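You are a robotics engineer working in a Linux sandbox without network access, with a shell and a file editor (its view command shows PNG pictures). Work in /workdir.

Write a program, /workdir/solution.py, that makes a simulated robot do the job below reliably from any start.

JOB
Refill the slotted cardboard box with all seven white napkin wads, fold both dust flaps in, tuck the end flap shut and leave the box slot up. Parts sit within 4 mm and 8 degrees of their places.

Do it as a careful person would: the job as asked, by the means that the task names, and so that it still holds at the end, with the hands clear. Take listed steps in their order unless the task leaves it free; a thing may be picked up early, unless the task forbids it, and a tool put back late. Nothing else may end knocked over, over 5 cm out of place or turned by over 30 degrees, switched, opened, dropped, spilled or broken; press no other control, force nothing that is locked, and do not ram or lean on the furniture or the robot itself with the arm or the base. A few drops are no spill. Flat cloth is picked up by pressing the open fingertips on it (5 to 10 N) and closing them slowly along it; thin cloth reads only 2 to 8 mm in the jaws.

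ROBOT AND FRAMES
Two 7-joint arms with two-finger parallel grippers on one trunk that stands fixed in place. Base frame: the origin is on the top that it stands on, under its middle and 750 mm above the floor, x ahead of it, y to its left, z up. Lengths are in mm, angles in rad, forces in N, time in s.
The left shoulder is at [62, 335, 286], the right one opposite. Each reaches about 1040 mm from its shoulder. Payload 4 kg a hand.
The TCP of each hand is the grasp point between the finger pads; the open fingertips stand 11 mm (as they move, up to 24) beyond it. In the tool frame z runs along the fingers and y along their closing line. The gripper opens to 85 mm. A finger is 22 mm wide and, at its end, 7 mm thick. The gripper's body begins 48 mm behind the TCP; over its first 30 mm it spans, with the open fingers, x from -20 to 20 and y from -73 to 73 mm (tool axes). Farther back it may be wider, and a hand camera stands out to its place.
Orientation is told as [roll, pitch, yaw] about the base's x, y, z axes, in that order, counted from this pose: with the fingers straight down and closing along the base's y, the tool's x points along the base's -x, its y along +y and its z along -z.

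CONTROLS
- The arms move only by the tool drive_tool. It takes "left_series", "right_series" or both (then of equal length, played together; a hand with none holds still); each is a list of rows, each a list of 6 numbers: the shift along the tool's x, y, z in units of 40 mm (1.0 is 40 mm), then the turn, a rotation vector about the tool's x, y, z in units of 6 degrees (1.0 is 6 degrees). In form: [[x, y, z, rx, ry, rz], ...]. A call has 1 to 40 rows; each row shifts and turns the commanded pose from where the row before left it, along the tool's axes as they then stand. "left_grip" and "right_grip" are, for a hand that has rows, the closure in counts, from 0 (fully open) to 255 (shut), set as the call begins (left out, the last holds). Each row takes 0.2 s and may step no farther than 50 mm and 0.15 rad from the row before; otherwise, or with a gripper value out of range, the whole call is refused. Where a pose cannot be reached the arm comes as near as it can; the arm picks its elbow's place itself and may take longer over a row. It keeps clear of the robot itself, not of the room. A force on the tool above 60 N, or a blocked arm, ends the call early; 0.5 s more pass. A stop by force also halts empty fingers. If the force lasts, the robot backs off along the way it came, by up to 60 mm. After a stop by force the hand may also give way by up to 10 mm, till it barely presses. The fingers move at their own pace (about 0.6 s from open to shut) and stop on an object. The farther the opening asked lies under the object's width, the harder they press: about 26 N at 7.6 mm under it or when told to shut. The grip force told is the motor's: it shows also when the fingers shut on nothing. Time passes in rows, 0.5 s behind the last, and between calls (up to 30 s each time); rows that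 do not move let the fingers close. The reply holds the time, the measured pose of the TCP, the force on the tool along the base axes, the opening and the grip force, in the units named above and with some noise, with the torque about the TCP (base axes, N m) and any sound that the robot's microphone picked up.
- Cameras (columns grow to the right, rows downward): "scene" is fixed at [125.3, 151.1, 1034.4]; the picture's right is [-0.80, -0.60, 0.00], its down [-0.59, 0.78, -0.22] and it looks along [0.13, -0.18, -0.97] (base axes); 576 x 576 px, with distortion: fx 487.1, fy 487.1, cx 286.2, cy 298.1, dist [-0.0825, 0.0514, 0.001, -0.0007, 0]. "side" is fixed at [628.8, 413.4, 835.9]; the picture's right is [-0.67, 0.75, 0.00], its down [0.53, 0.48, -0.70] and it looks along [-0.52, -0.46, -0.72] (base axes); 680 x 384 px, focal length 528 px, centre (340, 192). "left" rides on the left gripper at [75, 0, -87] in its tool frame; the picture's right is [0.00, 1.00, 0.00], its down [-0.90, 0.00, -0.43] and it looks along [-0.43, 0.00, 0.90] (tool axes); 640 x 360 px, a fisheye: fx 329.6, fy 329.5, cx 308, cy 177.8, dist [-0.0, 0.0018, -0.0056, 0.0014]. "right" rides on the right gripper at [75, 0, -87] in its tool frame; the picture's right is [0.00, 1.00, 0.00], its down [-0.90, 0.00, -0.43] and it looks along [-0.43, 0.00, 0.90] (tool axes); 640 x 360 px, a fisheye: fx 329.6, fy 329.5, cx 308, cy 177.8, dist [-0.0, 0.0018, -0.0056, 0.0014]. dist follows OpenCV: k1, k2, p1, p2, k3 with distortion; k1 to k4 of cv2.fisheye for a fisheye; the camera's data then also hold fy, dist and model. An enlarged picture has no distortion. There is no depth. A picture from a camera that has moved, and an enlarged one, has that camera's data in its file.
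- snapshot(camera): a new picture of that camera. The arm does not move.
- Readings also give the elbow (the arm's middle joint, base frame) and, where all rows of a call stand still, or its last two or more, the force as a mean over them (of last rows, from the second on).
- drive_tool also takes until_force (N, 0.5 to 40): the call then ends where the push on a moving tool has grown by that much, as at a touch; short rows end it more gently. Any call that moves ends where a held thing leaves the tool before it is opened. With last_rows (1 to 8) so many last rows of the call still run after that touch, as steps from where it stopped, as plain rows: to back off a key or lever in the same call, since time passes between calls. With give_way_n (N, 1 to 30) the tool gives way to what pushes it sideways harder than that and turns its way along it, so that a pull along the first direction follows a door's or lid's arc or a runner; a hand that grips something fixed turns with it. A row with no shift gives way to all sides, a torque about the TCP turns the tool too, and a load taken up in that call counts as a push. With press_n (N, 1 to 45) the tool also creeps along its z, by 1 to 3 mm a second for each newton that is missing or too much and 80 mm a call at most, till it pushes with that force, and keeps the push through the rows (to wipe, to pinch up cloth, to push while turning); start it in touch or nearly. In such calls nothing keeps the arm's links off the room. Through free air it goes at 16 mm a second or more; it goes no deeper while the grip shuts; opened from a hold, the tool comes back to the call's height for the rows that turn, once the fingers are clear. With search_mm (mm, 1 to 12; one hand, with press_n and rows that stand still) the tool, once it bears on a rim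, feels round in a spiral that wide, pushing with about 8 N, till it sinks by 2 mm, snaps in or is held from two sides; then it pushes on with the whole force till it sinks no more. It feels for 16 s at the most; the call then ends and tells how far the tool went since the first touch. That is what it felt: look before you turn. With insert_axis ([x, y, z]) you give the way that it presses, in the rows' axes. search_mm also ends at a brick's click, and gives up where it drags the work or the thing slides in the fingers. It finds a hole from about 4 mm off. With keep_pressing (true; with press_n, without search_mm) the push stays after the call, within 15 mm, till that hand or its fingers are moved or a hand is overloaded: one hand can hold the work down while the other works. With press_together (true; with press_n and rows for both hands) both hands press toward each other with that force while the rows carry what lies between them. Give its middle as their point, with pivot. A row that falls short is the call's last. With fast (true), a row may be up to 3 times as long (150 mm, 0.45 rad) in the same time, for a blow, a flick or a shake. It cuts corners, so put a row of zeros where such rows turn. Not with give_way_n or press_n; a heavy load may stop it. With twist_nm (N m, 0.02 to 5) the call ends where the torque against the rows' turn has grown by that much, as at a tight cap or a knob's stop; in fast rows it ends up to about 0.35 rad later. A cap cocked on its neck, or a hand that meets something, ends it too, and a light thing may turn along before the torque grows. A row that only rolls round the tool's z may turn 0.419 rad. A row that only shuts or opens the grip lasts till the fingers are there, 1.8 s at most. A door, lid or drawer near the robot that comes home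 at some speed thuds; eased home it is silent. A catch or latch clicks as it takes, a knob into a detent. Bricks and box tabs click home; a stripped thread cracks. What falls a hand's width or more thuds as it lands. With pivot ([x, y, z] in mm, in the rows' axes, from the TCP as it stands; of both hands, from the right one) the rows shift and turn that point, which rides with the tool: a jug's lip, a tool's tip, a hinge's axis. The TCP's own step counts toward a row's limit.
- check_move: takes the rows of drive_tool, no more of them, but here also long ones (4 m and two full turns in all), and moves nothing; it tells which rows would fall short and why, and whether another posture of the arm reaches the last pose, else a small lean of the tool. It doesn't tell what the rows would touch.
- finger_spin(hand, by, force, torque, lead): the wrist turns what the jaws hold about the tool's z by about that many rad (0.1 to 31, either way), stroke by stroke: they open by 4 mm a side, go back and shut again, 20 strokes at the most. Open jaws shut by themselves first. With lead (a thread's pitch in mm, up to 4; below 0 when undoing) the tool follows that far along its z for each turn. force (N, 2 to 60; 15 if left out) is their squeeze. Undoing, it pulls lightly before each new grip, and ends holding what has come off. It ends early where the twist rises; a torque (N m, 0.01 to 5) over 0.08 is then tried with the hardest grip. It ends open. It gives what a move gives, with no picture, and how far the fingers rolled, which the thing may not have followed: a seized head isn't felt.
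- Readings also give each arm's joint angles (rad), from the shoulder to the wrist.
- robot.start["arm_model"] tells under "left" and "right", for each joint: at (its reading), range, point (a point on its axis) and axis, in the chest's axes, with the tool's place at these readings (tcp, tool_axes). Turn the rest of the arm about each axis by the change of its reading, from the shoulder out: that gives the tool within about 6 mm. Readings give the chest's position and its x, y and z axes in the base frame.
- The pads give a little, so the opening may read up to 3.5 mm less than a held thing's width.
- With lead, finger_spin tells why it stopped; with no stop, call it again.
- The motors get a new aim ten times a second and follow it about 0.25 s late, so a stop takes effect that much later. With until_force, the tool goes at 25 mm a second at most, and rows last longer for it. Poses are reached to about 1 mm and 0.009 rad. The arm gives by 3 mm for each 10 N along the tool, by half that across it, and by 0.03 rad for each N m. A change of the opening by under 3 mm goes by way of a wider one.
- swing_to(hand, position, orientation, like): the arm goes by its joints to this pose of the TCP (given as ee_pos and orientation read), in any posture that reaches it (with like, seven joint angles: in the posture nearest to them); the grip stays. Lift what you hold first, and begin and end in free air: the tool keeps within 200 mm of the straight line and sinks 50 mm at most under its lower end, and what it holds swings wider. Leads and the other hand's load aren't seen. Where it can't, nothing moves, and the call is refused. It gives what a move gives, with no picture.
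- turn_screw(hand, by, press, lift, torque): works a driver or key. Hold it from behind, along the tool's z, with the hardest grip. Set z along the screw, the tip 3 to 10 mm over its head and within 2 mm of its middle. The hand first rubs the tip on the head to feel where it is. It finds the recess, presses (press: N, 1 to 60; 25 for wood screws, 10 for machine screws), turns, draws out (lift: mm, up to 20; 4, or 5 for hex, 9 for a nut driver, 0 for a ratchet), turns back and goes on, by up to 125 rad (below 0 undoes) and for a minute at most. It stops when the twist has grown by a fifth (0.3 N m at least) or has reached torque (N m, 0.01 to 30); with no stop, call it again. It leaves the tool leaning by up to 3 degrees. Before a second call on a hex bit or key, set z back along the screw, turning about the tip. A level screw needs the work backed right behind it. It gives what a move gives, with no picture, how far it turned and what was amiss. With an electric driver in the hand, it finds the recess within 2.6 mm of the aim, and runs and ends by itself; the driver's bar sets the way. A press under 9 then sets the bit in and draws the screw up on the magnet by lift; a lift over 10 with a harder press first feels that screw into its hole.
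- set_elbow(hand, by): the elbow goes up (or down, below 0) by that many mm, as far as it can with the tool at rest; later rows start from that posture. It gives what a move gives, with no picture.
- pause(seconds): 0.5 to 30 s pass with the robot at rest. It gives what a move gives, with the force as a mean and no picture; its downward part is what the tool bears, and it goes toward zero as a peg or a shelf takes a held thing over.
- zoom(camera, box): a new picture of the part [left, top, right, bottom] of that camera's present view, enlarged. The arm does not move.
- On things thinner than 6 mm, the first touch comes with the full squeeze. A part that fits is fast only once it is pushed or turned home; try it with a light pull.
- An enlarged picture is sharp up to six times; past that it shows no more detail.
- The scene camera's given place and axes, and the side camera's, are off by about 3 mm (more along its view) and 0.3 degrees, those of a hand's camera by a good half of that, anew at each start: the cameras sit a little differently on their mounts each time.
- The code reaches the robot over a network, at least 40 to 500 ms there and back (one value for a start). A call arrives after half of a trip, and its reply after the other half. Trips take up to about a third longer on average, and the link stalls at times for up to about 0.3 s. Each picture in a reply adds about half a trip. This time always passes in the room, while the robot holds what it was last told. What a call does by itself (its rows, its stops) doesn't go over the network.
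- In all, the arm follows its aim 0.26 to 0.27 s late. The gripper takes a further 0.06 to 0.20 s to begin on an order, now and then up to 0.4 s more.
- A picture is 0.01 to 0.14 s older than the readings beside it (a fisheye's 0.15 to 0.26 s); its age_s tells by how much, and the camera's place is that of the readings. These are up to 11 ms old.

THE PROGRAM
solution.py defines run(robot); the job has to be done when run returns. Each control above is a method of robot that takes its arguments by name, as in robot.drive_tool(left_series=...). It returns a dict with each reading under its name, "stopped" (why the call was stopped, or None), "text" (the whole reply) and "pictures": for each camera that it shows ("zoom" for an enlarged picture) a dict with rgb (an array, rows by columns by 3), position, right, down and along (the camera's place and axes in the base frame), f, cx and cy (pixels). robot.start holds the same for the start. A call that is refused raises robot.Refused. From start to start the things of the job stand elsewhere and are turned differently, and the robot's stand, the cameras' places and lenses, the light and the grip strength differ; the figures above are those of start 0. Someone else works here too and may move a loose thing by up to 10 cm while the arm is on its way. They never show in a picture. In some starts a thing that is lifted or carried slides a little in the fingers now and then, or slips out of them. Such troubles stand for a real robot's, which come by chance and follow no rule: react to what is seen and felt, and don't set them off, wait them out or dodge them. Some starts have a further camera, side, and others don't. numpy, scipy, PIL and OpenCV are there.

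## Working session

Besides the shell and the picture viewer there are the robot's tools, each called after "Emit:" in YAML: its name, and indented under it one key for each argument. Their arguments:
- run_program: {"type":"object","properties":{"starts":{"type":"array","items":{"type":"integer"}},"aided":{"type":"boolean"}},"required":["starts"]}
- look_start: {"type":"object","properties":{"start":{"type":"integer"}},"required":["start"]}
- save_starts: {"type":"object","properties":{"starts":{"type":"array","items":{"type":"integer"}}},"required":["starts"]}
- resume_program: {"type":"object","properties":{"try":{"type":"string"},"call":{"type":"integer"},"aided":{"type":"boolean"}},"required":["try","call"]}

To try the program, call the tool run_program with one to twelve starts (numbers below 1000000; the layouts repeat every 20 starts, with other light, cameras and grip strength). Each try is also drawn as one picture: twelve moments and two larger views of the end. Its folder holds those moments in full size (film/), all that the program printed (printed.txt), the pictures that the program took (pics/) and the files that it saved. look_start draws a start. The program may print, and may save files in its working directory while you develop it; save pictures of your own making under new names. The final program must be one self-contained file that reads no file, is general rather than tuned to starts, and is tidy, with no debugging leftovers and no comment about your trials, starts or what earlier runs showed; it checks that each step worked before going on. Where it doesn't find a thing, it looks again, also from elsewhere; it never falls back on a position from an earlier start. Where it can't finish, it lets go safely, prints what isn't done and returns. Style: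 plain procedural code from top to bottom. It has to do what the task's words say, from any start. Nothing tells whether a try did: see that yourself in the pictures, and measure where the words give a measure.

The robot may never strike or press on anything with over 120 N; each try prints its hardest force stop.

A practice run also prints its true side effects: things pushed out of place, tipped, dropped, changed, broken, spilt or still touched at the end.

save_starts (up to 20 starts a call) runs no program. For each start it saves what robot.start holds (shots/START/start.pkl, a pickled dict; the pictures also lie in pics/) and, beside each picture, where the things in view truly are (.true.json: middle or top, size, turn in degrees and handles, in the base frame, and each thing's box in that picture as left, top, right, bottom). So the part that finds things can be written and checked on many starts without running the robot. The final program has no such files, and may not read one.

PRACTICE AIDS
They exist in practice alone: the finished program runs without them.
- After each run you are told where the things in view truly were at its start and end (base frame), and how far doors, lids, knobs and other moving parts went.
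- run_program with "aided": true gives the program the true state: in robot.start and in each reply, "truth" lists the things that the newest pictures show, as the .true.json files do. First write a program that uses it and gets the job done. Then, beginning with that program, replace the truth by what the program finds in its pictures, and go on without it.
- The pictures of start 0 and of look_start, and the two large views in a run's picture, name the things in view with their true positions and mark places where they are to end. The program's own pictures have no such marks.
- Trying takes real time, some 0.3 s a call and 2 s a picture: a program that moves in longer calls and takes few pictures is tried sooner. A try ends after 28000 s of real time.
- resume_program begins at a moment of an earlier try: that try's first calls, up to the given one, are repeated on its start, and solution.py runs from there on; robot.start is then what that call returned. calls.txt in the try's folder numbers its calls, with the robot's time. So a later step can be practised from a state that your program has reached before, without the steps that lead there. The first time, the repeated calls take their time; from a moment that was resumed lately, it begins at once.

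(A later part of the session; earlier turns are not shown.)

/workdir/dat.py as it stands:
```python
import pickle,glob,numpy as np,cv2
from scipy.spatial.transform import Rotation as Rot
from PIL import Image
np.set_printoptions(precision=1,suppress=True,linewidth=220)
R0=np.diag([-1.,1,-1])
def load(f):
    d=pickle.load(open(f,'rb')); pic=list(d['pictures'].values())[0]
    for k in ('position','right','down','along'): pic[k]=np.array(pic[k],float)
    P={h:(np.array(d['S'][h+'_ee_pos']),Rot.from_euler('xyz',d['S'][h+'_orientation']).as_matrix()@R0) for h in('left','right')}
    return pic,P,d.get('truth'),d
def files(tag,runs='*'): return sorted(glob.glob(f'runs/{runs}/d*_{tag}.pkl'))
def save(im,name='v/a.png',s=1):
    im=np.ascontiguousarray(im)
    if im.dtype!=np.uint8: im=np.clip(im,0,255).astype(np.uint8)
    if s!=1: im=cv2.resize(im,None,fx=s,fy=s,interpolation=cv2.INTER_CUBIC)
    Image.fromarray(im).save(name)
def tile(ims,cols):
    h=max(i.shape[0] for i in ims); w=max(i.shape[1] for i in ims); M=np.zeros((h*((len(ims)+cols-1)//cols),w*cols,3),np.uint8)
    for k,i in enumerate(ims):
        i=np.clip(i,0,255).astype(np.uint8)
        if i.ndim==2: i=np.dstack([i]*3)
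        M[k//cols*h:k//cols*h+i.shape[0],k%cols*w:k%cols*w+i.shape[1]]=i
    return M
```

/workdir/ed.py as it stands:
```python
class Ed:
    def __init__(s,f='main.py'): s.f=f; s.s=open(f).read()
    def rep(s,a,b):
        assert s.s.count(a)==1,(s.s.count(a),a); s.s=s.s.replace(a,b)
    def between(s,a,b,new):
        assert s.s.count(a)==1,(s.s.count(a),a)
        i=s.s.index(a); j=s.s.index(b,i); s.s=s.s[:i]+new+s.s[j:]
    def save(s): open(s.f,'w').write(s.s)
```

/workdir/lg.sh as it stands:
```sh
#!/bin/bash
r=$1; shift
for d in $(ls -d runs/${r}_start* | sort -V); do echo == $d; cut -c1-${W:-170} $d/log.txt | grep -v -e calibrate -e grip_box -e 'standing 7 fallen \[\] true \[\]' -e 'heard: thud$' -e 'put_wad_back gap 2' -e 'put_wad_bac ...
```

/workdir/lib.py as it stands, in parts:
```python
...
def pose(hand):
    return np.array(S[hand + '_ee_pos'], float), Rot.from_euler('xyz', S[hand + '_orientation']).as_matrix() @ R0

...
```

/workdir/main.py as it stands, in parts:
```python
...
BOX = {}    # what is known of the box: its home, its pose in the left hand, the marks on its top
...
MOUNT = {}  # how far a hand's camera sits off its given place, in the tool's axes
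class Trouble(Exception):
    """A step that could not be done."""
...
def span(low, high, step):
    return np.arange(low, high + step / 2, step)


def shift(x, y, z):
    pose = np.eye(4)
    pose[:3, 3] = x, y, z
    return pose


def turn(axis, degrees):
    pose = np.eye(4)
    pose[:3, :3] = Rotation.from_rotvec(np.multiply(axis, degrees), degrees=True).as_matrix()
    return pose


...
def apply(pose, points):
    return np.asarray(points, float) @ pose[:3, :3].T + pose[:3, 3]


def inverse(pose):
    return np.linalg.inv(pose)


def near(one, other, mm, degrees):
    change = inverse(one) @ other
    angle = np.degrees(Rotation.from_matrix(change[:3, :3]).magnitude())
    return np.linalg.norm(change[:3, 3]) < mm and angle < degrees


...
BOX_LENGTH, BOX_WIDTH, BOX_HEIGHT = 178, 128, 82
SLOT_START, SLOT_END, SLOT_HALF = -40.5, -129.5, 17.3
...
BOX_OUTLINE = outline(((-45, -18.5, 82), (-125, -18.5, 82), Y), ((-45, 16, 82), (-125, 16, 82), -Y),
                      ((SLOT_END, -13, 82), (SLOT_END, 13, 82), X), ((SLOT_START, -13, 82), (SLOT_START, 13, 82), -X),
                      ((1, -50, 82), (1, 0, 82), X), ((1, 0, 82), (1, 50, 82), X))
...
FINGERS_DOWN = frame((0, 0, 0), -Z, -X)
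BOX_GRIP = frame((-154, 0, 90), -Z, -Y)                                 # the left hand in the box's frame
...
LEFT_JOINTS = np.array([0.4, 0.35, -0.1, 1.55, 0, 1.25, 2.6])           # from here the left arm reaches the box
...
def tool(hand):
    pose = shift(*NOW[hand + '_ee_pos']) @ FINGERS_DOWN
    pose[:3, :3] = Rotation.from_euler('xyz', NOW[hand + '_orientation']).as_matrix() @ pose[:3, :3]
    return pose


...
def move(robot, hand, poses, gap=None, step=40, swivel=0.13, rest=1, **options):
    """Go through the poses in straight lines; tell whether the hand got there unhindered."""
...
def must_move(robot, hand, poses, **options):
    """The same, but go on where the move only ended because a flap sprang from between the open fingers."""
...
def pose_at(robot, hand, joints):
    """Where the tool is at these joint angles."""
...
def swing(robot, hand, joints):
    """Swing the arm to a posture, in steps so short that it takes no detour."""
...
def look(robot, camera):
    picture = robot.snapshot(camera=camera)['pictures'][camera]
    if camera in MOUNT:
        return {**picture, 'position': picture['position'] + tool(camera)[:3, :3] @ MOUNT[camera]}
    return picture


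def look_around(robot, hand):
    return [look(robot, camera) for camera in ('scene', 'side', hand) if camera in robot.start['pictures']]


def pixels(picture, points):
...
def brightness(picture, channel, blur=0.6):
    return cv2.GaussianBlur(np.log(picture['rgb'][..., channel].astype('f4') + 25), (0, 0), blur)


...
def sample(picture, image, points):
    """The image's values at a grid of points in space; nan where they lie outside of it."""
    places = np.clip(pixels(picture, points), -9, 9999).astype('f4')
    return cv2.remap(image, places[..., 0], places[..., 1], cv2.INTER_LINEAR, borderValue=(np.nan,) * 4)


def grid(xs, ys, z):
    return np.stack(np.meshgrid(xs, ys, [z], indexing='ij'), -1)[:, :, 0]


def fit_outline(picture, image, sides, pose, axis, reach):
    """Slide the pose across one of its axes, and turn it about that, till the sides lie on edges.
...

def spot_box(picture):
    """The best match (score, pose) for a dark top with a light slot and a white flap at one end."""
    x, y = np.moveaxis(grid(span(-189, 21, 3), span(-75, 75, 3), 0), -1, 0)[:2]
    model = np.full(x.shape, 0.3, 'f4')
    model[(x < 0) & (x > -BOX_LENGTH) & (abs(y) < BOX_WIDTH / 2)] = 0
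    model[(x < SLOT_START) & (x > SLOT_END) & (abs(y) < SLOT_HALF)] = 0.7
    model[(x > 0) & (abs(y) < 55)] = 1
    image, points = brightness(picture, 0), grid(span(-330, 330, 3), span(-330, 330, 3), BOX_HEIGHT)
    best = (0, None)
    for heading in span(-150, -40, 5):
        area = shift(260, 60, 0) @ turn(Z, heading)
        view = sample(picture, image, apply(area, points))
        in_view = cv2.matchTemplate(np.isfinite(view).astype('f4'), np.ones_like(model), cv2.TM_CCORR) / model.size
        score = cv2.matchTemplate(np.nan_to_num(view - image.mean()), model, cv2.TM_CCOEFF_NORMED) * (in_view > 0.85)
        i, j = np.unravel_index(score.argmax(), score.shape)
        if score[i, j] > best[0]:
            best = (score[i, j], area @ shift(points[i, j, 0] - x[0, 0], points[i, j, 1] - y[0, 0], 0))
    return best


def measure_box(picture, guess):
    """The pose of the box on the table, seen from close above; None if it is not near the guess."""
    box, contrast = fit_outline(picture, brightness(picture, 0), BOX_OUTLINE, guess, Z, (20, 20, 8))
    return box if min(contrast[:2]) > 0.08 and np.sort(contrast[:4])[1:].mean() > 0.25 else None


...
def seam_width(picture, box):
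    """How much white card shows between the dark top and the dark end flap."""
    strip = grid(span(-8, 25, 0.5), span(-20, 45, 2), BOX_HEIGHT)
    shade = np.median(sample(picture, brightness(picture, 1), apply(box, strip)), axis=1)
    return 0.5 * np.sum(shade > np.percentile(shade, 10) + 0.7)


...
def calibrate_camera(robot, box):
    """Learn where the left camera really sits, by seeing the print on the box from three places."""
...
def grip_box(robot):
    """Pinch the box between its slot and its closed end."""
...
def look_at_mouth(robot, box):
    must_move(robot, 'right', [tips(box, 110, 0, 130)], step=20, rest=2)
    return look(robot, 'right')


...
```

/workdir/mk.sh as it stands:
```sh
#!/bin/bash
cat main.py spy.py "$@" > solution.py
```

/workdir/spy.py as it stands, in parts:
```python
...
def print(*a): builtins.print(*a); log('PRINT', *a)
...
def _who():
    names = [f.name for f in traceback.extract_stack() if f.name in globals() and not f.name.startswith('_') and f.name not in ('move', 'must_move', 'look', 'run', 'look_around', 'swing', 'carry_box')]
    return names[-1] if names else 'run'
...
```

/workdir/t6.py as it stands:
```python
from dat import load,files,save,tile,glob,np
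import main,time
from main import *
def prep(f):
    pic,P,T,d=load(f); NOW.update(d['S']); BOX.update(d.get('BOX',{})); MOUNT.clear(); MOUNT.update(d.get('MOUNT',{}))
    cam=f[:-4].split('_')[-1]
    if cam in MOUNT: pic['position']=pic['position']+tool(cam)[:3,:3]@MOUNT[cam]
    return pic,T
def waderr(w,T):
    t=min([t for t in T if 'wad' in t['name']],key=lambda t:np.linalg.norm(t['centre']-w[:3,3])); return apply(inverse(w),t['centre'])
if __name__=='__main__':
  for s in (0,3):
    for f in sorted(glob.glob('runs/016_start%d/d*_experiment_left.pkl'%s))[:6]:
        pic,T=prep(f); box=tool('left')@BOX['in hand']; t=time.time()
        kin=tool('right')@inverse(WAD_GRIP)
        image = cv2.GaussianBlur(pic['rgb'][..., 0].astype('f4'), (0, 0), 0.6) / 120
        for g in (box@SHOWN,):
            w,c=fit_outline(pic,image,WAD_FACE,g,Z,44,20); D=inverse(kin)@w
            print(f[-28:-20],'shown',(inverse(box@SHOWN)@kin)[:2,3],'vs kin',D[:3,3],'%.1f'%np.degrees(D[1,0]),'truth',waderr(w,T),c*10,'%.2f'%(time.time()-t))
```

```bash
cd /workdir; ./lg.sh 040
```

```text
== runs/040_start46
 37 DROP 2.93 [(268, 206, 41, 53, 0)] [-1.1  1.5 -1.6  1.8  0.7  1.5  3.1] 0.0 bo 75 fr 84 re 84 tu 45
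171 #84 measure_held_wad None 000004403020000
174 #86 measure_held_wad off [-14.9  -3.1] -4.0 err [-0.   0.7  0.6] yaw 0.6 666541050320201
457 #204 end_flap_angle 45.0 bo 44 fr 16 re 16 tu 45
482 #213 seam_width 7.0 bo -0 fr 2 re 2 tu 3
501 DROP 0.35 [(280, 215, 41, 55, 0)] [-1.   1.5 -1.8  2.   0.9  1.5  2.8] 0.0 bo 0 fr 2 re 2 tu 3
507 #224 measure_box None [ 0.1 -0.   0.4 -0.1  0.1  0.1]
513 #229 spot_box 0.54 [ 294.4 -165.9]
513 #229 spot_box 0.63 [ 312.5 -200.6]
513 #229 spot_box 0.47 [ 375.5 -133.8]
513 #230 find_box l [378.   7. 225.] F [ 0.1 -0.1  0.2] gap 69.5 [ 0.1  1.1 -1.7  1.6  1.1  1.7  1.5]  left hand out of reach, approached as far as the arm can: row 5 (ro
520 END bo 0 tu 3 1.0 2.0 3.0 4.0 5.0 6.0 6.9
== runs/040_start47
 39 DROP 2.24 [(292, 233, 41, 51, 0)] [-0.9  0.7 -1.3  2.1  0.6  1.   3.1] 0.1 bo 72 fr 99 re 99 tu 45
459 #197 end_flap_angle 43.0 bo 44 fr 16 re 16 tu 45
486 #206 seam_width 6.5 bo -0 fr 2 re 2 tu 3
505 DROP 0.09 [(266, 204, 41, 52, 0)] [-1.   1.7 -1.8  1.8  0.8  1.6  2.9] 0.0 bo 0 fr 2 re 2 tu 3
511 #217 measure_box None [ 0.1 -0.   2.6  0.1 -0.   0.1]
518 #222 spot_box 0.57 [ 243.2 -109.1]
518 #222 spot_box 0.63 [ 478.  -125.7]
518 #222 spot_box 0.51 [399.8 -57.3]
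522 #224 measure_box None [0.1 0.  0.2 0.  0.  0.1]
525 #228 spot_box 0.59 [208.8 134.3]
525 #228 spot_box 0.63 [ 478.  -125.7]
525 #228 spot_box 0.66 [208.4 138.5]
546 #238 track_box moved [-0.6  0.3 -5.9] [-0.1  0.1 -0.2] c [-0.  -0.7 -0.5] hinge [ 0.9 -0.6  0.1] gap 48.0 23.9 bo 0 tu 3
562 #248 spot_box 0.65 [217.9  -8.6]
562 #248 spot_box 0.61 [ 481.  -125.4]
562 #248 spot_box 0.52 [399.8 -57.3]
594 DROP 1.97 [(293, 136, 41, 87, 0)] [-0.5  0.8 -1.6  2.3  0.9  1.1  1.6] 0.0 bo 0 fr 2
599 #265 measure_box c [-40.8  58.5   0. ] hinge [-40.7  58.9   0. ] [5.1 3.8 0.  0.5 0.  0. ]
606 #270 spot_box 0.60 [282.9  46. ]
606 #270 spot_box 0.54 [ 486.6 -123.1]
606 #270 spot_box 0.43 [399.8 -57.3]
635 END bo 0 1.0 1.9 2.9 3.8 4.8 5.9 6.8
== runs/040_start48
 31 DROP 2.41 [(283, 226, 41, 53, 0)] [-1.   0.9 -1.4  2.1  0.7  1.1  3.1] 0.1 bo 75 fr 85 re 85 tu 45
380 #197 end_flap_angle 45.0 bo 45 fr 17 re 17 tu 45
394 #202 push_tab_in r [256. 193. 217.] F [0.4 1.3 0. ] gap 19.5  stopped in row 6 (right hand): the held thing left the tool; the commanded pose is now the measured one 
406 #207 seam_width 7.0 bo -0 fr 2 re 2 tu 3
422 DROP 0.56 [(287, 228, 41, 53, 0)] [-1.   1.4 -1.8  2.   0.9  1.5  2.7] 0.0 bo -0 fr 2 re 2 tu 3
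427 #218 measure_box None [0.1 0.1 0.5 0.1 0.  0.1]
433 #223 spot_box 0.62 [ 357.7 -146.1]
433 #223 spot_box 0.64 [ 428.8 -192.1]
433 #223 spot_box 0.56 [378.4 -98. ]
436 #225 measure_box None [ 0.1  0.1  0.2  0.  -0.   0. ]
438 #229 spot_box 0.63 [ 357.7 -146.1]
438 #229 spot_box 0.64 [ 428.8 -192.1]
438 #229 spot_box 0.65 [227.7 161.5]
468 #249 spot_box 0.62 [ 357.7 -146.1]
468 #249 spot_box 0.64 [ 428.8 -192.1]
468 #249 spot_box 0.57 [378.4 -98. ]
470 #251 measure_box None [ 0.1  0.1  0.2  0.1 -0.1  0. ]
472 #255 spot_box 0.63 [ 357.7 -146.1]
472 #255 spot_box 0.64 [ 428.8 -192.1]
472 #255 spot_box 0.44 [447.5 231.6]
475 #257 measure_box None [ 0.1  0.   0.2  0.  -0.   0. ]
477 #261 spot_box 0.63 [ 354.7 -145.6]
477 #261 spot_box 0.64 [ 428.8 -192.1]
477 #261 spot_box 0.47 [ 353.  -120.9]
480 #263 measure_box None [ 0.1  0.1  0.2 -0.  -0.   0. ]
483 #267 spot_box 0.63 [ 357.7 -146.1]
483 #267 spot_box 0.64 [ 428.8 -192.1]
483 #267 spot_box 0.52 [359.4 -67.2]
486 #269 measure_box None [ 0.1  0.1  0.2 -0.  -0.   0. ]
489 #273 spot_box 0.63 [ 357.7 -146.1]
489 #273 spot_box 0.64 [ 428.8 -192.1]
489 #273 spot_box 0.44 [446.8 227.4]
492 #275 measure_box None [ 0.1  0.1  0.2 -0.  -0.  -0. ]
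494 #279 spot_box 0.63 [ 354.7 -145.6]
494 #279 spot_box 0.64 [ 428.8 -192.1]
494 #279 spot_box 0.47 [ 376.6 -125.1]
496 #281 measure_box None [ 0.1  0.1  0.2 -0.  -0.   0. ]
499 END bo -0 tu 3 1.1 2.1 3.1 4.1 5.1 6.1 7.1
```

```bash
cd /workdir && cat > /tmp/e1.py <<'EOF'
import sys; sys.path.insert(0,'/workdir')
from ed import Ed
e=Ed()
e.between('def spot_box(picture):', 'def measure_box(', '''def spot_box(picture, ruled_out):
    """The best match (score, pose) for a dark top with a light slot and, till it is shut, a white flap at one end."""
    x, y = np.moveaxis(grid(span(-189, 21, 3), span(-75, 75, 3), 0), -1, 0)[:2]
    model = np.full(x.shape, 0.3, 'f4')
    model[(x < 0) & (x > -BOX_LENGTH) & (abs(y) < BOX_WIDTH / 2)] = 0
    model[(x < SLOT_START) & (x > SLOT_END) & (abs(y) < SLOT_HALF)] = 1.5 if 'shut' in BOX else 0.7
    model[(x > 0) & (abs(y) < 55)] = 0.3 if 'shut' in BOX else 1
    image, points = brightness(picture, 0), grid(span(-330, 330, 3), span(-330, 330, 3), BOX_HEIGHT)
    places = points[:1 - len(x), :1 - len(x.T)] - (x[0, 0], y[0, 0], BOX_HEIGHT)
    best = (0, None)
    for heading in span(-150, -40, 5):
        area = shift(260, 60, 0) @ turn(Z, heading)
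        view = sample(picture, image, apply(area, points))
        in_view = cv2.matchTemplate(np.isfinite(view).astype('f4'), np.ones_like(model), cv2.TM_CCORR) / model.size
        score = cv2.matchTemplate(np.nan_to_num(view - image.mean()), model, cv2.TM_CCOEFF_NORMED) * (in_view > 0.85)
        for other in ruled_out:
            score[np.linalg.norm(apply(area, places) - other[:3, 3], axis=2) < 40] = 0
        if score.max() > best[0]:
            best = (score.max(), area @ shift(*places.reshape(-1, 3)[score.argmax()]))
    return best


''')
e.save()
EOF
python /tmp/e1.py; cat > t20.py <<'EOF'
from t6 import *
np.set_printoptions(precision=0,suppress=True)
for f in sorted(glob.glob('runs/040_start*/d2*_find_box_*.pkl')):
    pic,T=prep(f); BOX['shut']=1
    if f.endswith('left.pkl') and pic['position'][2]<330: continue
    b=[t for t in T if 'slotted' in t['name']]
    s,p=spot_box(pic,[]); 
    if p is None: print(f[9:],None); continue
    s2,p2=spot_box(pic,[p])
    print(f[9:],'%.2f %.2f'%(s,s2),apply(p,(-89,0,0))[:2],'%.0f'%np.degrees(np.arctan2(-p[1,0],-p[0,0])),[(np.array(t['centre'][:2]),t['yaw']) for t in b])
EOF
python t20.py 2>&1 | tail -60
```

```text
start46/d227_find_box_scene.pkl 0.35 0.34 [ 414. -218.] 70 [(array([280., 215.]), 55.0)]
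start46/d228_find_box_side.pkl 0.61 0.53 [277. 215.] 55 [(array([280., 215.]), 55.0)]
start46/d229_find_box_left.pkl 0.27 0.25 [ 410. -178.] 80 [(array([280., 215.]), 55.0)]
start47/d220_find_box_scene.pkl 0.48 0.41 [256. 191.] 50 [(array([266., 204.]), 52.0)]
start47/d221_find_box_side.pkl 0.57 0.49 [259. 212.] 50 [(array([266., 204.]), 52.0)]
start47/d222_find_box_left.pkl 0.26 0.25 [ 436. -127.] 95 [(array([266., 204.]), 52.0)]
start47/d226_find_box_scene.pkl 0.75 0.54 [266. 202.] 50 [(array([266., 204.]), 52.0)]
start47/d227_find_box_side.pkl 0.58 0.48 [259. 212.] 50 [(array([266., 204.]), 52.0)]
start47/d228_find_box_left.pkl 0.77 0.56 [266. 207.] 50 [(array([266., 204.]), 52.0)]
start47/d246_find_box_scene.pkl 0.72 0.56 [226.  80.] 85 [(array([229.,  83.]), 88.0)]
start47/d247_find_box_side.pkl 0.57 0.56 [165. 291.] 135 [(array([229.,  83.]), 88.0)]
start47/d248_find_box_left.pkl 0.28 0.26 [432. -94.] 105 [(array([229.,  83.]), 88.0)]
start47/d268_find_box_scene.pkl 0.73 0.53 [291. 135.] 85 [(array([293., 136.]), 87.0)]
start47/d269_find_box_side.pkl 0.57 0.56 [285. 141.] 85 [(array([293., 136.]), 87.0)]
start47/d270_find_box_left.pkl 0.25 0.25 [432. -97.] 105 [(array([293., 136.]), 87.0)]
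start48/d221_find_box_scene.pkl 0.47 0.37 [287. 234.] 55 [(array([287., 228.]), 53.0)]
start48/d222_find_box_side.pkl 0.65 0.49 [286. 236.] 50 [(array([287., 228.]), 53.0)]
start48/d223_find_box_left.pkl 0.28 0.26 [ 403. -183.] 80 [(array([287., 228.]), 53.0)]
start48/d227_find_box_scene.pkl 0.48 0.38 [287. 234.] 55 [(array([287., 228.]), 53.0)]
start48/d228_find_box_side.pkl 0.65 0.49 [286. 236.] 50 [(array([287., 228.]), 53.0)]
start48/d229_find_box_left.pkl 0.78 0.57 [285. 230.] 50 [(array([287., 228.]), 53.0)]
start48/d247_find_box_scene.pkl 0.55 0.40 [182.  86.] 90 [(array([184.,  80.]), 88.0)]
start48/d248_find_box_side.pkl 0.60 0.44 [182.  86.] 90 [(array([184.,  80.]), 88.0)]
start48/d249_find_box_left.pkl 0.29 0.26 [ 403. -183.] 80 [(array([184.,  80.]), 88.0)]
start48/d253_find_box_scene.pkl 0.56 0.39 [182.  83.] 90 [(array([184.,  80.]), 88.0)]
start48/d254_find_box_side.pkl 0.57 0.45 [182.  86.] 90 [(array([184.,  80.]), 88.0)]
start48/d255_find_box_left.pkl 0.34 0.33 [488. -63.] 95 [(array([184.,  80.]), 88.0)]
start48/d259_find_box_scene.pkl 0.54 0.40 [182.  83.] 90 [(array([184.,  80.]), 88.0)]
start48/d260_find_box_side.pkl 0.62 0.43 [182.  86.] 90 [(array([184.,  80.]), 88.0)]
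start48/d261_find_box_left.pkl 0.41 0.39 [487. 244.] 80 [(array([184.,  80.]), 88.0)]
start48/d265_find_box_scene.pkl 0.54 0.42 [182.  86.] 90 [(array([184.,  80.]), 88.0)]
start48/d266_find_box_side.pkl 0.62 0.46 [182.  86.] 90 [(array([184.,  80.]), 88.0)]
start48/d267_find_box_left.pkl 0.25 0.24 [488. 191.] 90 [(array([184.,  80.]), 88.0)]
start48/d271_find_box_scene.pkl 0.56 0.39 [182.  83.] 90 [(array([184.,  80.]), 88.0)]
start48/d272_find_box_side.pkl 0.57 0.45 [182.  86.] 90 [(array([184.,  80.]), 88.0)]
start48/d273_find_box_left.pkl 0.33 0.33 [482. -60.] 100 [(array([184.,  80.]), 88.0)]
start48/d277_find_box_scene.pkl 0.55 0.40 [182.  83.] 90 [(array([184.,  80.]), 88.0)]
start48/d278_find_box_side.pkl 0.62 0.43 [182.  86.] 90 [(array([184.,  80.]), 88.0)]
start48/d279_find_box_left.pkl 0.41 0.38 [485. 253.] 85 [(array([184.,  80.]), 88.0)]
start48/d283_find_box_scene.pkl 0.54 0.42 [182.  86.] 90 [(array([184.,  80.]), 88.0)]
start48/d284_find_box_side.pkl 0.62 0.46 [182.  86.] 90 [(array([184.,  80.]), 88.0)]
start48/d285_find_box_left.pkl 0.25 0.25 [488. 191.] 90 [(array([184.,  80.]), 88.0)]
```

```bash
cd /workdir && cat > /tmp/e1.py <<'EOF'
import sys; sys.path.insert(0,'/workdir')
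from ed import Ed
e=Ed()
e.between('def find_box(robot):', 'def grip_box(', '''def approach_box(robot, box):
    """Bring the left hand just above its grip on the box near this guess; give the box's pose, or None."""
    for aside, height in [(20, 115)] + [(0, 45)] * 4:
        if not move(robot, 'left', [box @ shift(0, aside, height) @ BOX_GRIP], gap=70, rest=3):
            break
        guess, box = box, measure_box(look(robot, 'left'), box)
        if box is None:
            break
        if 'left' not in MOUNT:
            calibrate_camera(robot, box)
        if height < 100 and near(box, guess, 3, 1.5):
            return box
    must_move(robot, 'left', [shift(0, 0, max(0, 200 - tool('left')[2, 3])) @ tool('left')])
    return None


def find_box(robot):
    """Look for the box from several places; leave the left hand just above its grip and give the box's pose."""
    for _ in range(2):
        swing(robot, 'left', LEFT_JOINTS)
        ruled_out = []
        for lookout in BOX_LOOKOUTS:
            move(robot, 'left', [lookout], rest=2)
            pictures = [look(robot, camera) for camera in ('scene', 'side', 'left') if camera in robot.start['pictures']]
            score, guess = max((spot_box(picture, ruled_out) for picture in pictures), key=lambda found: found[0])
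            if score > 0.4:
                box = approach_box(robot, guess)
                if box is not None:
                    return box
                ruled_out.append(guess)
    raise Trouble('the box was not found')


''')
e.between('def look_around(robot, hand):', 'def pixels(', '')
e.rep("""WAD_LOOKOUTS = [""", """BOX_LOOKOUTS = [shift(x, y, 300) @ turn(Y, lean) @ FINGERS_DOWN for x, y, lean in
                [(400, 150, 25), (400, 20, 25), (450, 280, 25), (330, 100, 10)]]
WAD_LOOKOUTS = [""")
e.rep("""        if seam_width(look_at_mouth(robot, box), box) < 9.5:
            return
""", """        if seam_width(look_at_mouth(robot, box), box) < 10:
            BOX['shut'] = True
            return
""")
e.save()
EOF
python /tmp/e1.py; cat > t21.py <<'EOF'
from t6 import *
np.set_printoptions(precision=2,suppress=True)
C=[]
for f in sorted(glob.glob('runs/0[34]*_start*/d*_find_box_left.pkl')+glob.glob('runs/0[34]*_start*/d*_put_box_back_left.pkl')):
    pic,T=prep(f)
    if pic['position'][2]>330 or not T: continue
    b=[t for t in T if 'slotted' in t['name']]
    if not b: continue
    g=shift(*b[0]['centre'][:2],0)@turn(Z,b[0]['yaw']%180-180)@shift(89,0,0)
    if not any(near(tool('left'),g@shift(0,a,h)@BOX_GRIP,25,10) for a,h in ((20,115),(0,45))): continue
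    r,c=fit_outline(pic,brightness(pic,0),BOX_OUTLINE,g,Z,(20,20,8)); C.append((c,f[5:],near(r,g,6,2)))
A=np.array([c[0] for c in C]); print(len(C),all(c[2] for c in C)); print(np.percentile(A,[0,5,50],axis=0)); S=np.sort(A[:,:4],1); print(np.percentile(S,[0,5,50],axis=0), S[:,1:].mean(1).min())
EOF
python t21.py 2>&1 | tail; python - <<'EOF'
import os; os.chdir('/workdir')
exec(open('main.py').read())
import pickle
class R: start=pickle.load(open('shots/0/start.pkl','rb'))
np.set_printoptions(precision=2,suppress=True)
def mis(j):
    c=inverse(BOX_LOOKOUTS[0])@pose_at(R,'left',j); return np.hstack([c[:3,3],300*Rotation.from_matrix(c[:3,:3]).as_rotvec(),j-LEFT_JOINTS])
print(least_squares(mis,LEFT_JOINTS).x)
EOF
```

```text
142 True
[[0.48 0.39 0.31 0.3  0.31 0.17]
 [0.55 0.49 0.49 0.41 0.37 0.3 ]
 [0.72 0.61 0.8  0.56 0.75 0.58]]
[[0.3  0.4  0.49 0.51]
 [0.39 0.48 0.55 0.62]
 [0.54 0.62 0.72 0.81]] 0.4838519
[ 0.29  0.5  -0.13  1.32 -0.11  1.73  2.74]
```

```bash
cd /workdir && cat > /tmp/e1.py <<'EOF'
import sys; sys.path.insert(0,'/workdir')
from ed import Ed
e=Ed()
e.rep("    return box if min(contrast[:2]) > 0.08 and np.sort(contrast[:4])[1:].mean() > 0.25 else None","    return box if min(contrast[:4]) > 0.12 else None")
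e.rep("LEFT_JOINTS = np.array([0.4, 0.35, -0.1, 1.55, 0, 1.25, 2.6])           # from here the left arm reaches the box",
      "LEFT_JOINTS = np.array([0.29, 0.5, -0.13, 1.32, -0.11, 1.73, 2.74])     # from here the left arm reaches the box")
e.save()
EOF
python /tmp/e1.py; sed -i "s/_wrap('spot_box'.*//" x8.py; sed -i "s/'look_around', //" spy.py; ./mk.sh x8.py; cat > sm.py <<'EOF'
EOF
```

```text
(no output)
```

Emit:
run_program:
  starts: [46,49,50]
  aided: true

```text
start 46: the program ran to its end; ended at 620 s after 293 calls; force stops 0; side effects: none; picture: runs/041_start46/film.png
truly, at the start (base frame, mm): slotted cardboard box middle [230.0, 30.0, 41.0], turned 88.0 degrees; white napkin wad middle [437.0, -290.0, 61.0], turned 85.0 degrees; white napkin wad middle [395.0, -287.0, 61.0], turned 85.0 degrees; white napkin wad middle [353.0, -283.0, 61.0], turned 85.0 degrees; white napkin wad middle [311.0, -280.0, 61.0], turned 85.0 degrees; white napkin wad middle [269.0, -276.0, 61.0], turned 85.0 degrees; white napkin wad middle [227.0, -272.0, 61.0], turned 85.0 degrees; white napkin wad middle [185.0, -269.0, 61.0], turned 85.0 degrees; front dust flap middle [294.0, -78.0, 39.0], turned to 111.0 degrees (shut 0.0, open 120.0); wooden peg rack middle [311.0, -280.0, 28.0], turned 85.0 degrees; tuck tab middle [224.0, -128.0, 46.0], turned to 45.0 degrees (shut 0.0, open 80.0); box end flap middle [226.0, -94.0, 20.0], turned to 61.4 degrees (shut 0.0, open 90.0); rear dust flap middle [159.0, -73.0, 39.0], turned to 111.1 degrees (shut 0.0, open 120.0)
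truly, at the end (base frame, mm): slotted cardboard box middle [229.0, 31.0, 41.0], turned 88.0 degrees; white napkin wad middle [238.0, 40.0, 57.0], turned -92.0 degrees; box end flap middle [227.0, -59.0, 42.0], turned to -0.0 degrees (shut 0.0, open 90.0); wooden peg rack middle [300.0, -279.0, 28.0], turned 87.0 degrees; artificial rose bunch middle [-106.0, 145.0, 129.0], turned 90.0 degrees; flower pot middle [-128.0, 122.0, 40.0], turned 102.0 degrees
truly, parts that move: front dust flap turns from 0 (shut) to 120 (open) degrees: 111 at the start, 1.4 to 111 on the way, 1.5 at the end; tuck tab turns from 0 (shut) to 80 (open) degrees: 45 at the start, -29.6 to 45 on the way, 3.1 at the end; box end flap turns from 0 (shut) to 90 (open) degrees: 61.4 at the start, -0 to 75 on the way, -0 at the end; rear dust flap turns from 0 (shut) to 120 (open) degrees: 111.1 at the start, 1.5 to 111.1 on the way, 1.6 at the end

start 49: the program ran to its end; ended at 673 s after 408 calls; force stops 0; side effects: napkin box is still touched; picture: runs/041_start49/film.png
truly, at the start (base frame, mm): slotted cardboard box middle [230.0, 30.0, 41.0], turned 88.0 degrees; white napkin wad middle [416.0, -321.0, 61.0], turned 66.0 degrees; white napkin wad middle [377.0, -304.0, 61.0], turned 66.0 degrees; white napkin wad middle [339.0, -287.0, 61.0], turned 66.0 degrees; white napkin wad middle [300.0, -270.0, 61.0], turned 66.0 degrees; white napkin wad middle [262.0, -253.0, 61.0], turned 66.0 degrees; white napkin wad middle [224.0, -236.0, 61.0], turned 66.0 degrees; white napkin wad middle [185.0, -219.0, 61.0], turned 66.0 degrees; wooden peg rack middle [300.0, -270.0, 28.0], turned 66.0 degrees; front dust flap middle [293.0, -78.0, 39.0],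 turned to 111.0 degrees (shut 0.0, open 120.0); tuck tab middle [224.0, -129.0, 46.0], turned to 45.0 degrees (shut 0.0, open 80.0); box end flap middle [225.0, -94.0, 20.0], turned to 61.4 degrees (shut 0.0, open 90.0)
truly, at the end (base frame, mm): slotted cardboard box middle [282.0, 229.0, 104.0], turned 54.0 degrees; white napkin wad middle [278.0, 209.0, 71.0], turned -126.0 degrees; white napkin wad middle [282.0, 214.0, 77.0], turned -126.0 degrees; white napkin wad middle [285.0, 220.0, 82.0], turned -126.0 degrees; white napkin wad middle [287.0, 226.0, 87.0], turned -126.0 degrees; white napkin wad middle [284.0, 237.0, 93.0], turned -126.0 degrees; white napkin wad middle [265.0, -124.0, 10.0], turned 135.0 degrees; white napkin wad middle [183.0, -220.0, 61.0], turned 67.0 degrees; front dust flap middle [282.0, 146.0, 179.0], turned to 45.2 degrees (shut 0.0, open 120.0); rear dust flap middle [194.0, 207.0, 184.0], turned to 81.5 degrees (shut 0.0, open 120.0); box end flap middle [220.0, 144.0, 182.0], turned to 74.9 degrees (shut 0.0, open 90.0); wooden peg rack middle [298.0, -269.0, 28.0], turned 66.0 degrees; tuck tab middle [213.0, 134.0, 223.0], turned to 44.9 degrees (shut 0.0, open 80.0); marker pen middle [83.0, 603.0, 9.0], turned 70.0 degrees; artificial rose bunch middle [-106.0, 145.0, 129.0], turned 90.0 degrees
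truly, parts that move: front dust flap turns from 0 (shut) to 120 (open) degrees: 111 at the start, -44.1 to 111 on the way, 45.2 at the end; tuck tab turns from 0 (shut) to 80 (open) degrees: 45 at the start, 44.9 to 45 on the way, 44.9 at the end; box end flap turns from 0 (shut) to 90 (open) degrees: 61.4 at the start, 61.4 to 75.1 on the way, 74.9 at the end; rear dust flap turns from 0 (shut) to 120 (open) degrees: 111.1 at the start, 77.7 to 111.1 on the way, 81.5 at the end

start 50: the program ran to its end; ended at 578 s after 290 calls; force stops 0; side effects: none; picture: runs/041_start50/film.png
truly, at the start (base frame, mm): slotted cardboard box middle [180.0, 80.0, 41.0], turned 88.0 degrees; white napkin wad middle [400.0, -278.0, 61.0], turned 78.0 degrees; white napkin wad middle [359.0, -269.0, 61.0], turned 78.0 degrees; white napkin wad middle [318.0, -261.0, 61.0], turned 78.0 degrees; white napkin wad middle [277.0, -252.0, 61.0], turned 78.0 degrees; white napkin wad middle [236.0, -244.0, 61.0], turned 78.0 degrees; white napkin wad middle [195.0, -235.0, 61.0], turned 78.0 degrees; white napkin wad middle [153.0, -227.0, 61.0], turned 78.0 degrees; front dust flap middle [243.0, -28.0, 39.0], turned to 111.0 degrees (shut 0.0, open 120.0); tuck tab middle [174.0, -79.0, 46.0], turned to 45.0 degrees (shut 0.0, open 80.0); wooden peg rack middle [277.0, -252.0, 28.0], turned 78.0 degrees
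truly, at the end (base frame, mm): slotted cardboard box middle [181.0, 82.0, 41.0], turned 88.0 degrees; white napkin wad middle [184.0, 86.0, 57.0], turned -92.0 degrees; box end flap middle [178.0, -9.0, 42.0], turned to 0.0 degrees (shut 0.0, open 90.0); wooden peg rack middle [274.0, -252.0, 28.0], turned 79.0 degrees; artificial rose bunch middle [-156.0, 195.0, 129.0], turned 90.0 degrees; flower pot middle [-178.0, 172.0, 40.0], turned 102.0 degrees
truly, parts that move: front dust flap turns from 0 (shut) to 120 (open) degrees: 111 at the start, -0.4 to 111 on the way, 1.6 at the end; tuck tab turns from 0 (shut) to 80 (open) degrees: 45 at the start, -25.9 to 45 on the way, 3.1 at the end; box end flap turns from 0 (shut) to 90 (open) degrees: 61.4 at the start, -0 to 75 on the way, 0 at the end; rear dust flap turns from 0 (shut) to 120 (open) degrees: 111.1 at the start, 0.1 to 111.1 on the way, 1.6 at the end
```

```bash
cd /workdir; ./lg.sh 041
```

```text
== runs/041_start46
 38 DROP 2.93 [(269, 206, 41, 53, 0)] [-1.1  1.5 -1.6  1.8  0.7  1.5  3.1] 0.2 bo 75 fr 84 re 84 tu 45
111 #59 measure_wad [ 435. -291.] err [ 1.4 -0.   2.3] yaw -0.2 [4.  8.3 3.4 1.5 7.1 0.4]
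170 #86 measure_held_wad off [-5.6  1.9] -4.0 err [-1.5  0.1  0.5] yaw 0.7 666542051120201
213 #106 measure_held_wad off [ 4.1 -5.3] 4.5 err [-1.3 -0.2 -0.1] yaw 0.4 155554303020202
460 #208 end_flap_angle 45.0 bo 45 fr 17 re 17 tu 45
477 #214 push_tab_in r [254. 191. 216.] F [-0.6  0.1  1.2] gap 19.7  stopped in row 1 (right hand): the held thing left the tool; the commanded pose is now the measured o
487 #218 seam_width 7.5 bo -0 fr 2 re 2 tu 3
506 DROP 0.35 [(280, 221, 41, 54, 0)] [-1.   1.5 -1.8  1.9  0.9  1.5  2.8] 0.1 bo 0 fr 2 re 2 tu 3
511 #229 measure_box None [ 0.1 -0.   0.3  0.   0.1  0. ]
581 DROP 1.79 [(291, 117, 41, 80, 0)] [-0.4  0.8 -1.6  2.2  0.9  1.1  1.7] 0.2 bo 0 fr 2 tu 3
586 #272 measure_box None [ 0.3  1.2  0.1 -0.1 -0.   0. ]
620 END bo -0 tu 3 1.0 2.0 3.0 4.0 5.0 6.0 7.0
== runs/041_start49
 34 DROP 2.47 [(282, 223, 41, 53, 0)] [-1.   1.  -1.4  2.   0.7  1.1  3.1] 0.0 bo 75 fr 86 re 86 tu 45
303 #157 measure_held_wad off [ 15.6 -30. ] 16.0 err [-0.6  0.5 -0.2] yaw -0.3 000056605030000
310 #161 put_wad_in r [263. 111. 311.] F [ 0.5  0.8 -0.8] gap 8.5  stopped in row 6 (right hand): the force on the tool changed by as much as was asked; the commanded pos
316 #166 measure_held_wad off [-3.1  3.5] -3.5 err [-0.9 -0.7  0.6] yaw 0.7 777652061420101
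322 #170 put_wad_in r [267. 113. 291.] F [-0.6 -1.3  0.8] gap 8.5  stopped in row 9 (right hand): the force on the tool changed by as much as was asked; the commanded pos
334 #177 put_wad_in r [271. 111. 290.] F [-0.5  0.9 -0.2] gap 8.5  stopped in row 9 (right hand): the force on the tool changed by as much as was asked; the commanded pos
349 #183 put_wad_back r [ 264. -191.  146.] F [ 0.  -0.1  0.8] gap 8.5  stopped in row 17 (right hand): the force on the tool changed by as much as was asked; the command
358 #185 put_wad_back gap 17.4
403 #215 put_wad_in r [262. 118. 283.] F [0.9 0.5 0.6] gap 8.2  stopped in row 9 (right hand): the force on the tool changed by as much as was asked; the commanded pose n
414 #222 put_wad_in r [267. 118. 280.] F [-0.6 -0.5  1. ] gap 8.2  stopped in row 10 (right hand): the force on the tool changed by as much as was asked; the commanded po
425 #229 put_wad_in r [269. 116. 280.] F [-0.7 -0.1  1.3] gap 8.2  stopped in row 9 (right hand): the force on the tool changed by as much as was asked; the commanded pos
430 #232 clear_right_hand r [ 325. -208.  310.] F [ 0.1  0.  -0.5] gap 0.0  stopped in row 30 (right hand): the held thing left the tool; the commanded pose is now the me
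464 #256 measure_wad None [ 6.  10.   4.4  2.1  0.   6.7]
488 #273 measure_wad None [ 5.8  9.6  4.1  1.5 -0.   6.4]
512 #290 measure_wad None [ 0.2  2.4 -0.2  1.4  4.2  0.1]
515 #292 measure_wad None [5.8 9.7 1.9 0.3 5.1 0. ]
538 #309 measure_wad [ 182. -220.] err [0.1 0.  0.6] yaw 0.2 [5.6 9.1 4.7 1.4 5.8 5.7]
540 #311 measure_wad None [ 6.5  8.9  5.1  2.4 -0.   7.1]
564 #328 measure_wad None [ 6.3 10.1  5.6  2.2  0.   7.3]
587 #345 measure_wad None [ 0.2  2.5 -0.2  2.5  4.   0. ]
592 #349 measure_wad None [6.4 9.8 5.4 2.1 0.  7.2]
616 #366 measure_wad None [6.1 9.6 1.4 0.1 3.7 0. ]
640 #383 measure_wad None [ 5.5  9.5  4.5  1.9 -0.   6.4]
664 #400 measure_wad None [ 0.2  2.2 -0.1  1.7  4.8  0.3]
669 #404 measure_wad None [ 6.2 10.1  5.4  2.4  0.   7.6]
669 FAILED ['experiment', 'fill_box', 'take_wad'] Trouble('no further wad could be taken')
669 END bo 75 fr 45 re 82 tu 45 1.0 2.1 3.0 4.0 5.0 5.1 5.0
== runs/041_start50
 34 DROP 2.36 [(287, 221, 41, 53, 0)] [-1.   0.9 -1.4  2.1  0.6  1.1  3.1] 0.0 bo 75 fr 87 re 83 tu 45
364 #179 measure_held_wad None 300000050100000
368 #181 measure_held_wad off [ -8.3 -10.3] 2.0 err [-0.7  0.8  0.8] yaw 1.2 777765304030302
427 #205 end_flap_angle 44.0 bo 45 fr 17 re 17 tu 45
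452 #214 seam_width 7.0 bo -0 fr 2 re 2 tu 3
469 DROP 0.31 [(277, 220, 41, 55, 0)] [-1.   1.5 -1.8  1.9  0.9  1.6  2.8] 0.1 bo 0 fr 2 re 2 tu 3
474 #225 measure_box None [ 0.1  0.   0.9 -0.   0.   0. ]
539 DROP 0.65 [(289, 231, 41, 53, 0)] [-1.   1.3 -1.8  2.1  0.9  1.4  2.6] 0.0 bo 0 fr 2
543 #269 measure_box None [0.1 0.  0.5 0.2 0.3 0.1]
577 END bo 0 1.0 2.0 3.1 4.0 5.0 6.0 7.0
```

```bash
cd /workdir && ls runs/041_start49 | grep '^d1[4-9]'; cat > t22.py <<'EOF'
from t6 import *
import sys
fs=[glob.glob('runs/%s/d%03d_*'%(sys.argv[1],int(n)))[0] for n in sys.argv[2:]]
ims=[]
for f in fs:
    pic,T=prep(f); ims.append(pic['rgb']); print(f[-30:],' '.join('%s %.0f' % (t['name'][:2], t['now']) for t in sorted(T or [], key=lambda t: t['name']) if 'now' in t))
save(tile(ims,2),'v/a.png',1.0)
EOF
python - <<'EOF'
import glob,pickle
for f in sorted(glob.glob('/workdir/runs/041_start49/d*'))[:130]:
    d=pickle.load(open(f,'rb')); T=d.get('truth') or []
    s=' '.join('%s %.0f' % (t['name'][:2], t['now']) for t in sorted(T, key=lambda t: t['name']) if 'now' in t)
    if 'held_box' in f or 'check_grip' in f and 150<int(f.split('/d')[-1][:3])<180: print(f.split('/')[-1][:12],round(d['time_s']),s,end=' | ')
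EOF
```

```text
d144_held_box_left.pkl
d145_wad_arrived_left.pkl
d148_find_wad_right.pkl
d153_held_box_left.pkl
d157_check_grip_left.pkl
d159_check_grip_left.pkl
d163_held_box_left.pkl
d166_check_grip_left.pkl
d168_check_grip_left.pkl
d172_held_box_left.pkl
d175_check_grip_left.pkl
d179_held_box_left.pkl
d186_held_box_left.pkl
d187_wad_arrived_left.pkl
d190_survey_right.pkl
d192_survey_right.pkl
d194_survey_right.pkl
d196_survey_right.pkl
d198_survey_right.pklTraceback (most recent call last):
  File "<stdin>", line 5, in <module>
KeyError: 'time_s'
```

```bash
cd /workdir && python - <<'EOF'
import glob,pickle
for r in ('041_start49','041_start46','040_start48','039_start45'):
  print('\n',r)
  for f in sorted(glob.glob('/workdir/runs/%s/d*wad_arrived*'%r)+glob.glob('/workdir/runs/%s/d1[56]*check_grip*'%r)):
    d=pickle.load(open(f,'rb')); T=d.get('truth') or []
    s=' '.join('%s %.0f' % (t['name'][:2], t['now']) for t in sorted(T, key=lambda t: t['name']) if 'now' in t and 'tuck' not in t['name'])
    print(f.split('/')[-1][1:4],round(d['S']['time_s']),s,end=' | ')
EOF
python t22.py 041_start49 153 157 159 163
```

```text
 041_start49
073 130 bo 75 fr 81 re 83 | 091 167 bo 75 fr 79 re 82 | 109 204 bo 75 fr 80 re 81 | 127 243 bo 75 fr 79 re 81 | 145 280 bo 75 fr 78 re 80 | 157 303 bo 75 fr 77 re 79 | 159 306 bo 75 fr 77 re 78 | 166 316 bo 75 fr 35 re 78 | 168 319 bo 75 fr 35 re 78 | 187 358 bo 75 fr 36 re 90 | 237 440 bo 75 fr 35 re 90 | 
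 041_start46
074 146 bo 75 fr 81 re 81 | 094 189 bo 75 fr 80 re 80 | 114 233 bo 75 fr 79 re 80 | 132 274 bo 75 fr 80 re 80 | 150 315 bo 75 fr 79 re 80 | 162 340 bo 75 fr 78 re 79 | 168 357 bo 75 fr 77 re 79 | 190 408 bo 75 fr 79 re 78 | 
 040_start48
073 127 bo 75 fr 82 re 82 | 091 162 bo 75 fr 83 re 82 | 109 198 bo 75 fr 82 re 82 | 127 233 bo 75 fr 80 re 81 | 145 269 bo 75 fr 80 re 80 | 157 291 bo 75 fr 80 re 79 | 163 305 bo 75 fr 79 re 79 | 181 341 bo 75 fr 78 re 78 | 
 039_start45
055 92 bo 63 fr 109 re 109 | 073 129 bo 64 fr 109 re 109 | 086 154 bo 64 fr 108 re 108 | 115 197 bo 65 fr 108 re 108 | 147 250 bo 65 fr 107 re 107 | 161 268 bo 66 fr 107 re 107 | 193 321 bo 66 fr 106 re 106 | 209 348 bo 66 fr 106 re 106 | 243 402 bo 67 fr 105 re 105 | 347 623 bo 68 fr 104 re 104 | 409 767 bo 69 fr 103 re 103 | start49/d153_held_box_left.pkl bo 75 fr 78 re 79 tu 45
art49/d157_check_grip_left.pkl bo 75 fr 77 re 79 tu 45
art49/d159_check_grip_left.pkl bo 75 fr 77 re 78 tu 45
start49/d163_held_box_left.pkl bo 75 fr 35 re 78 tu 45
```

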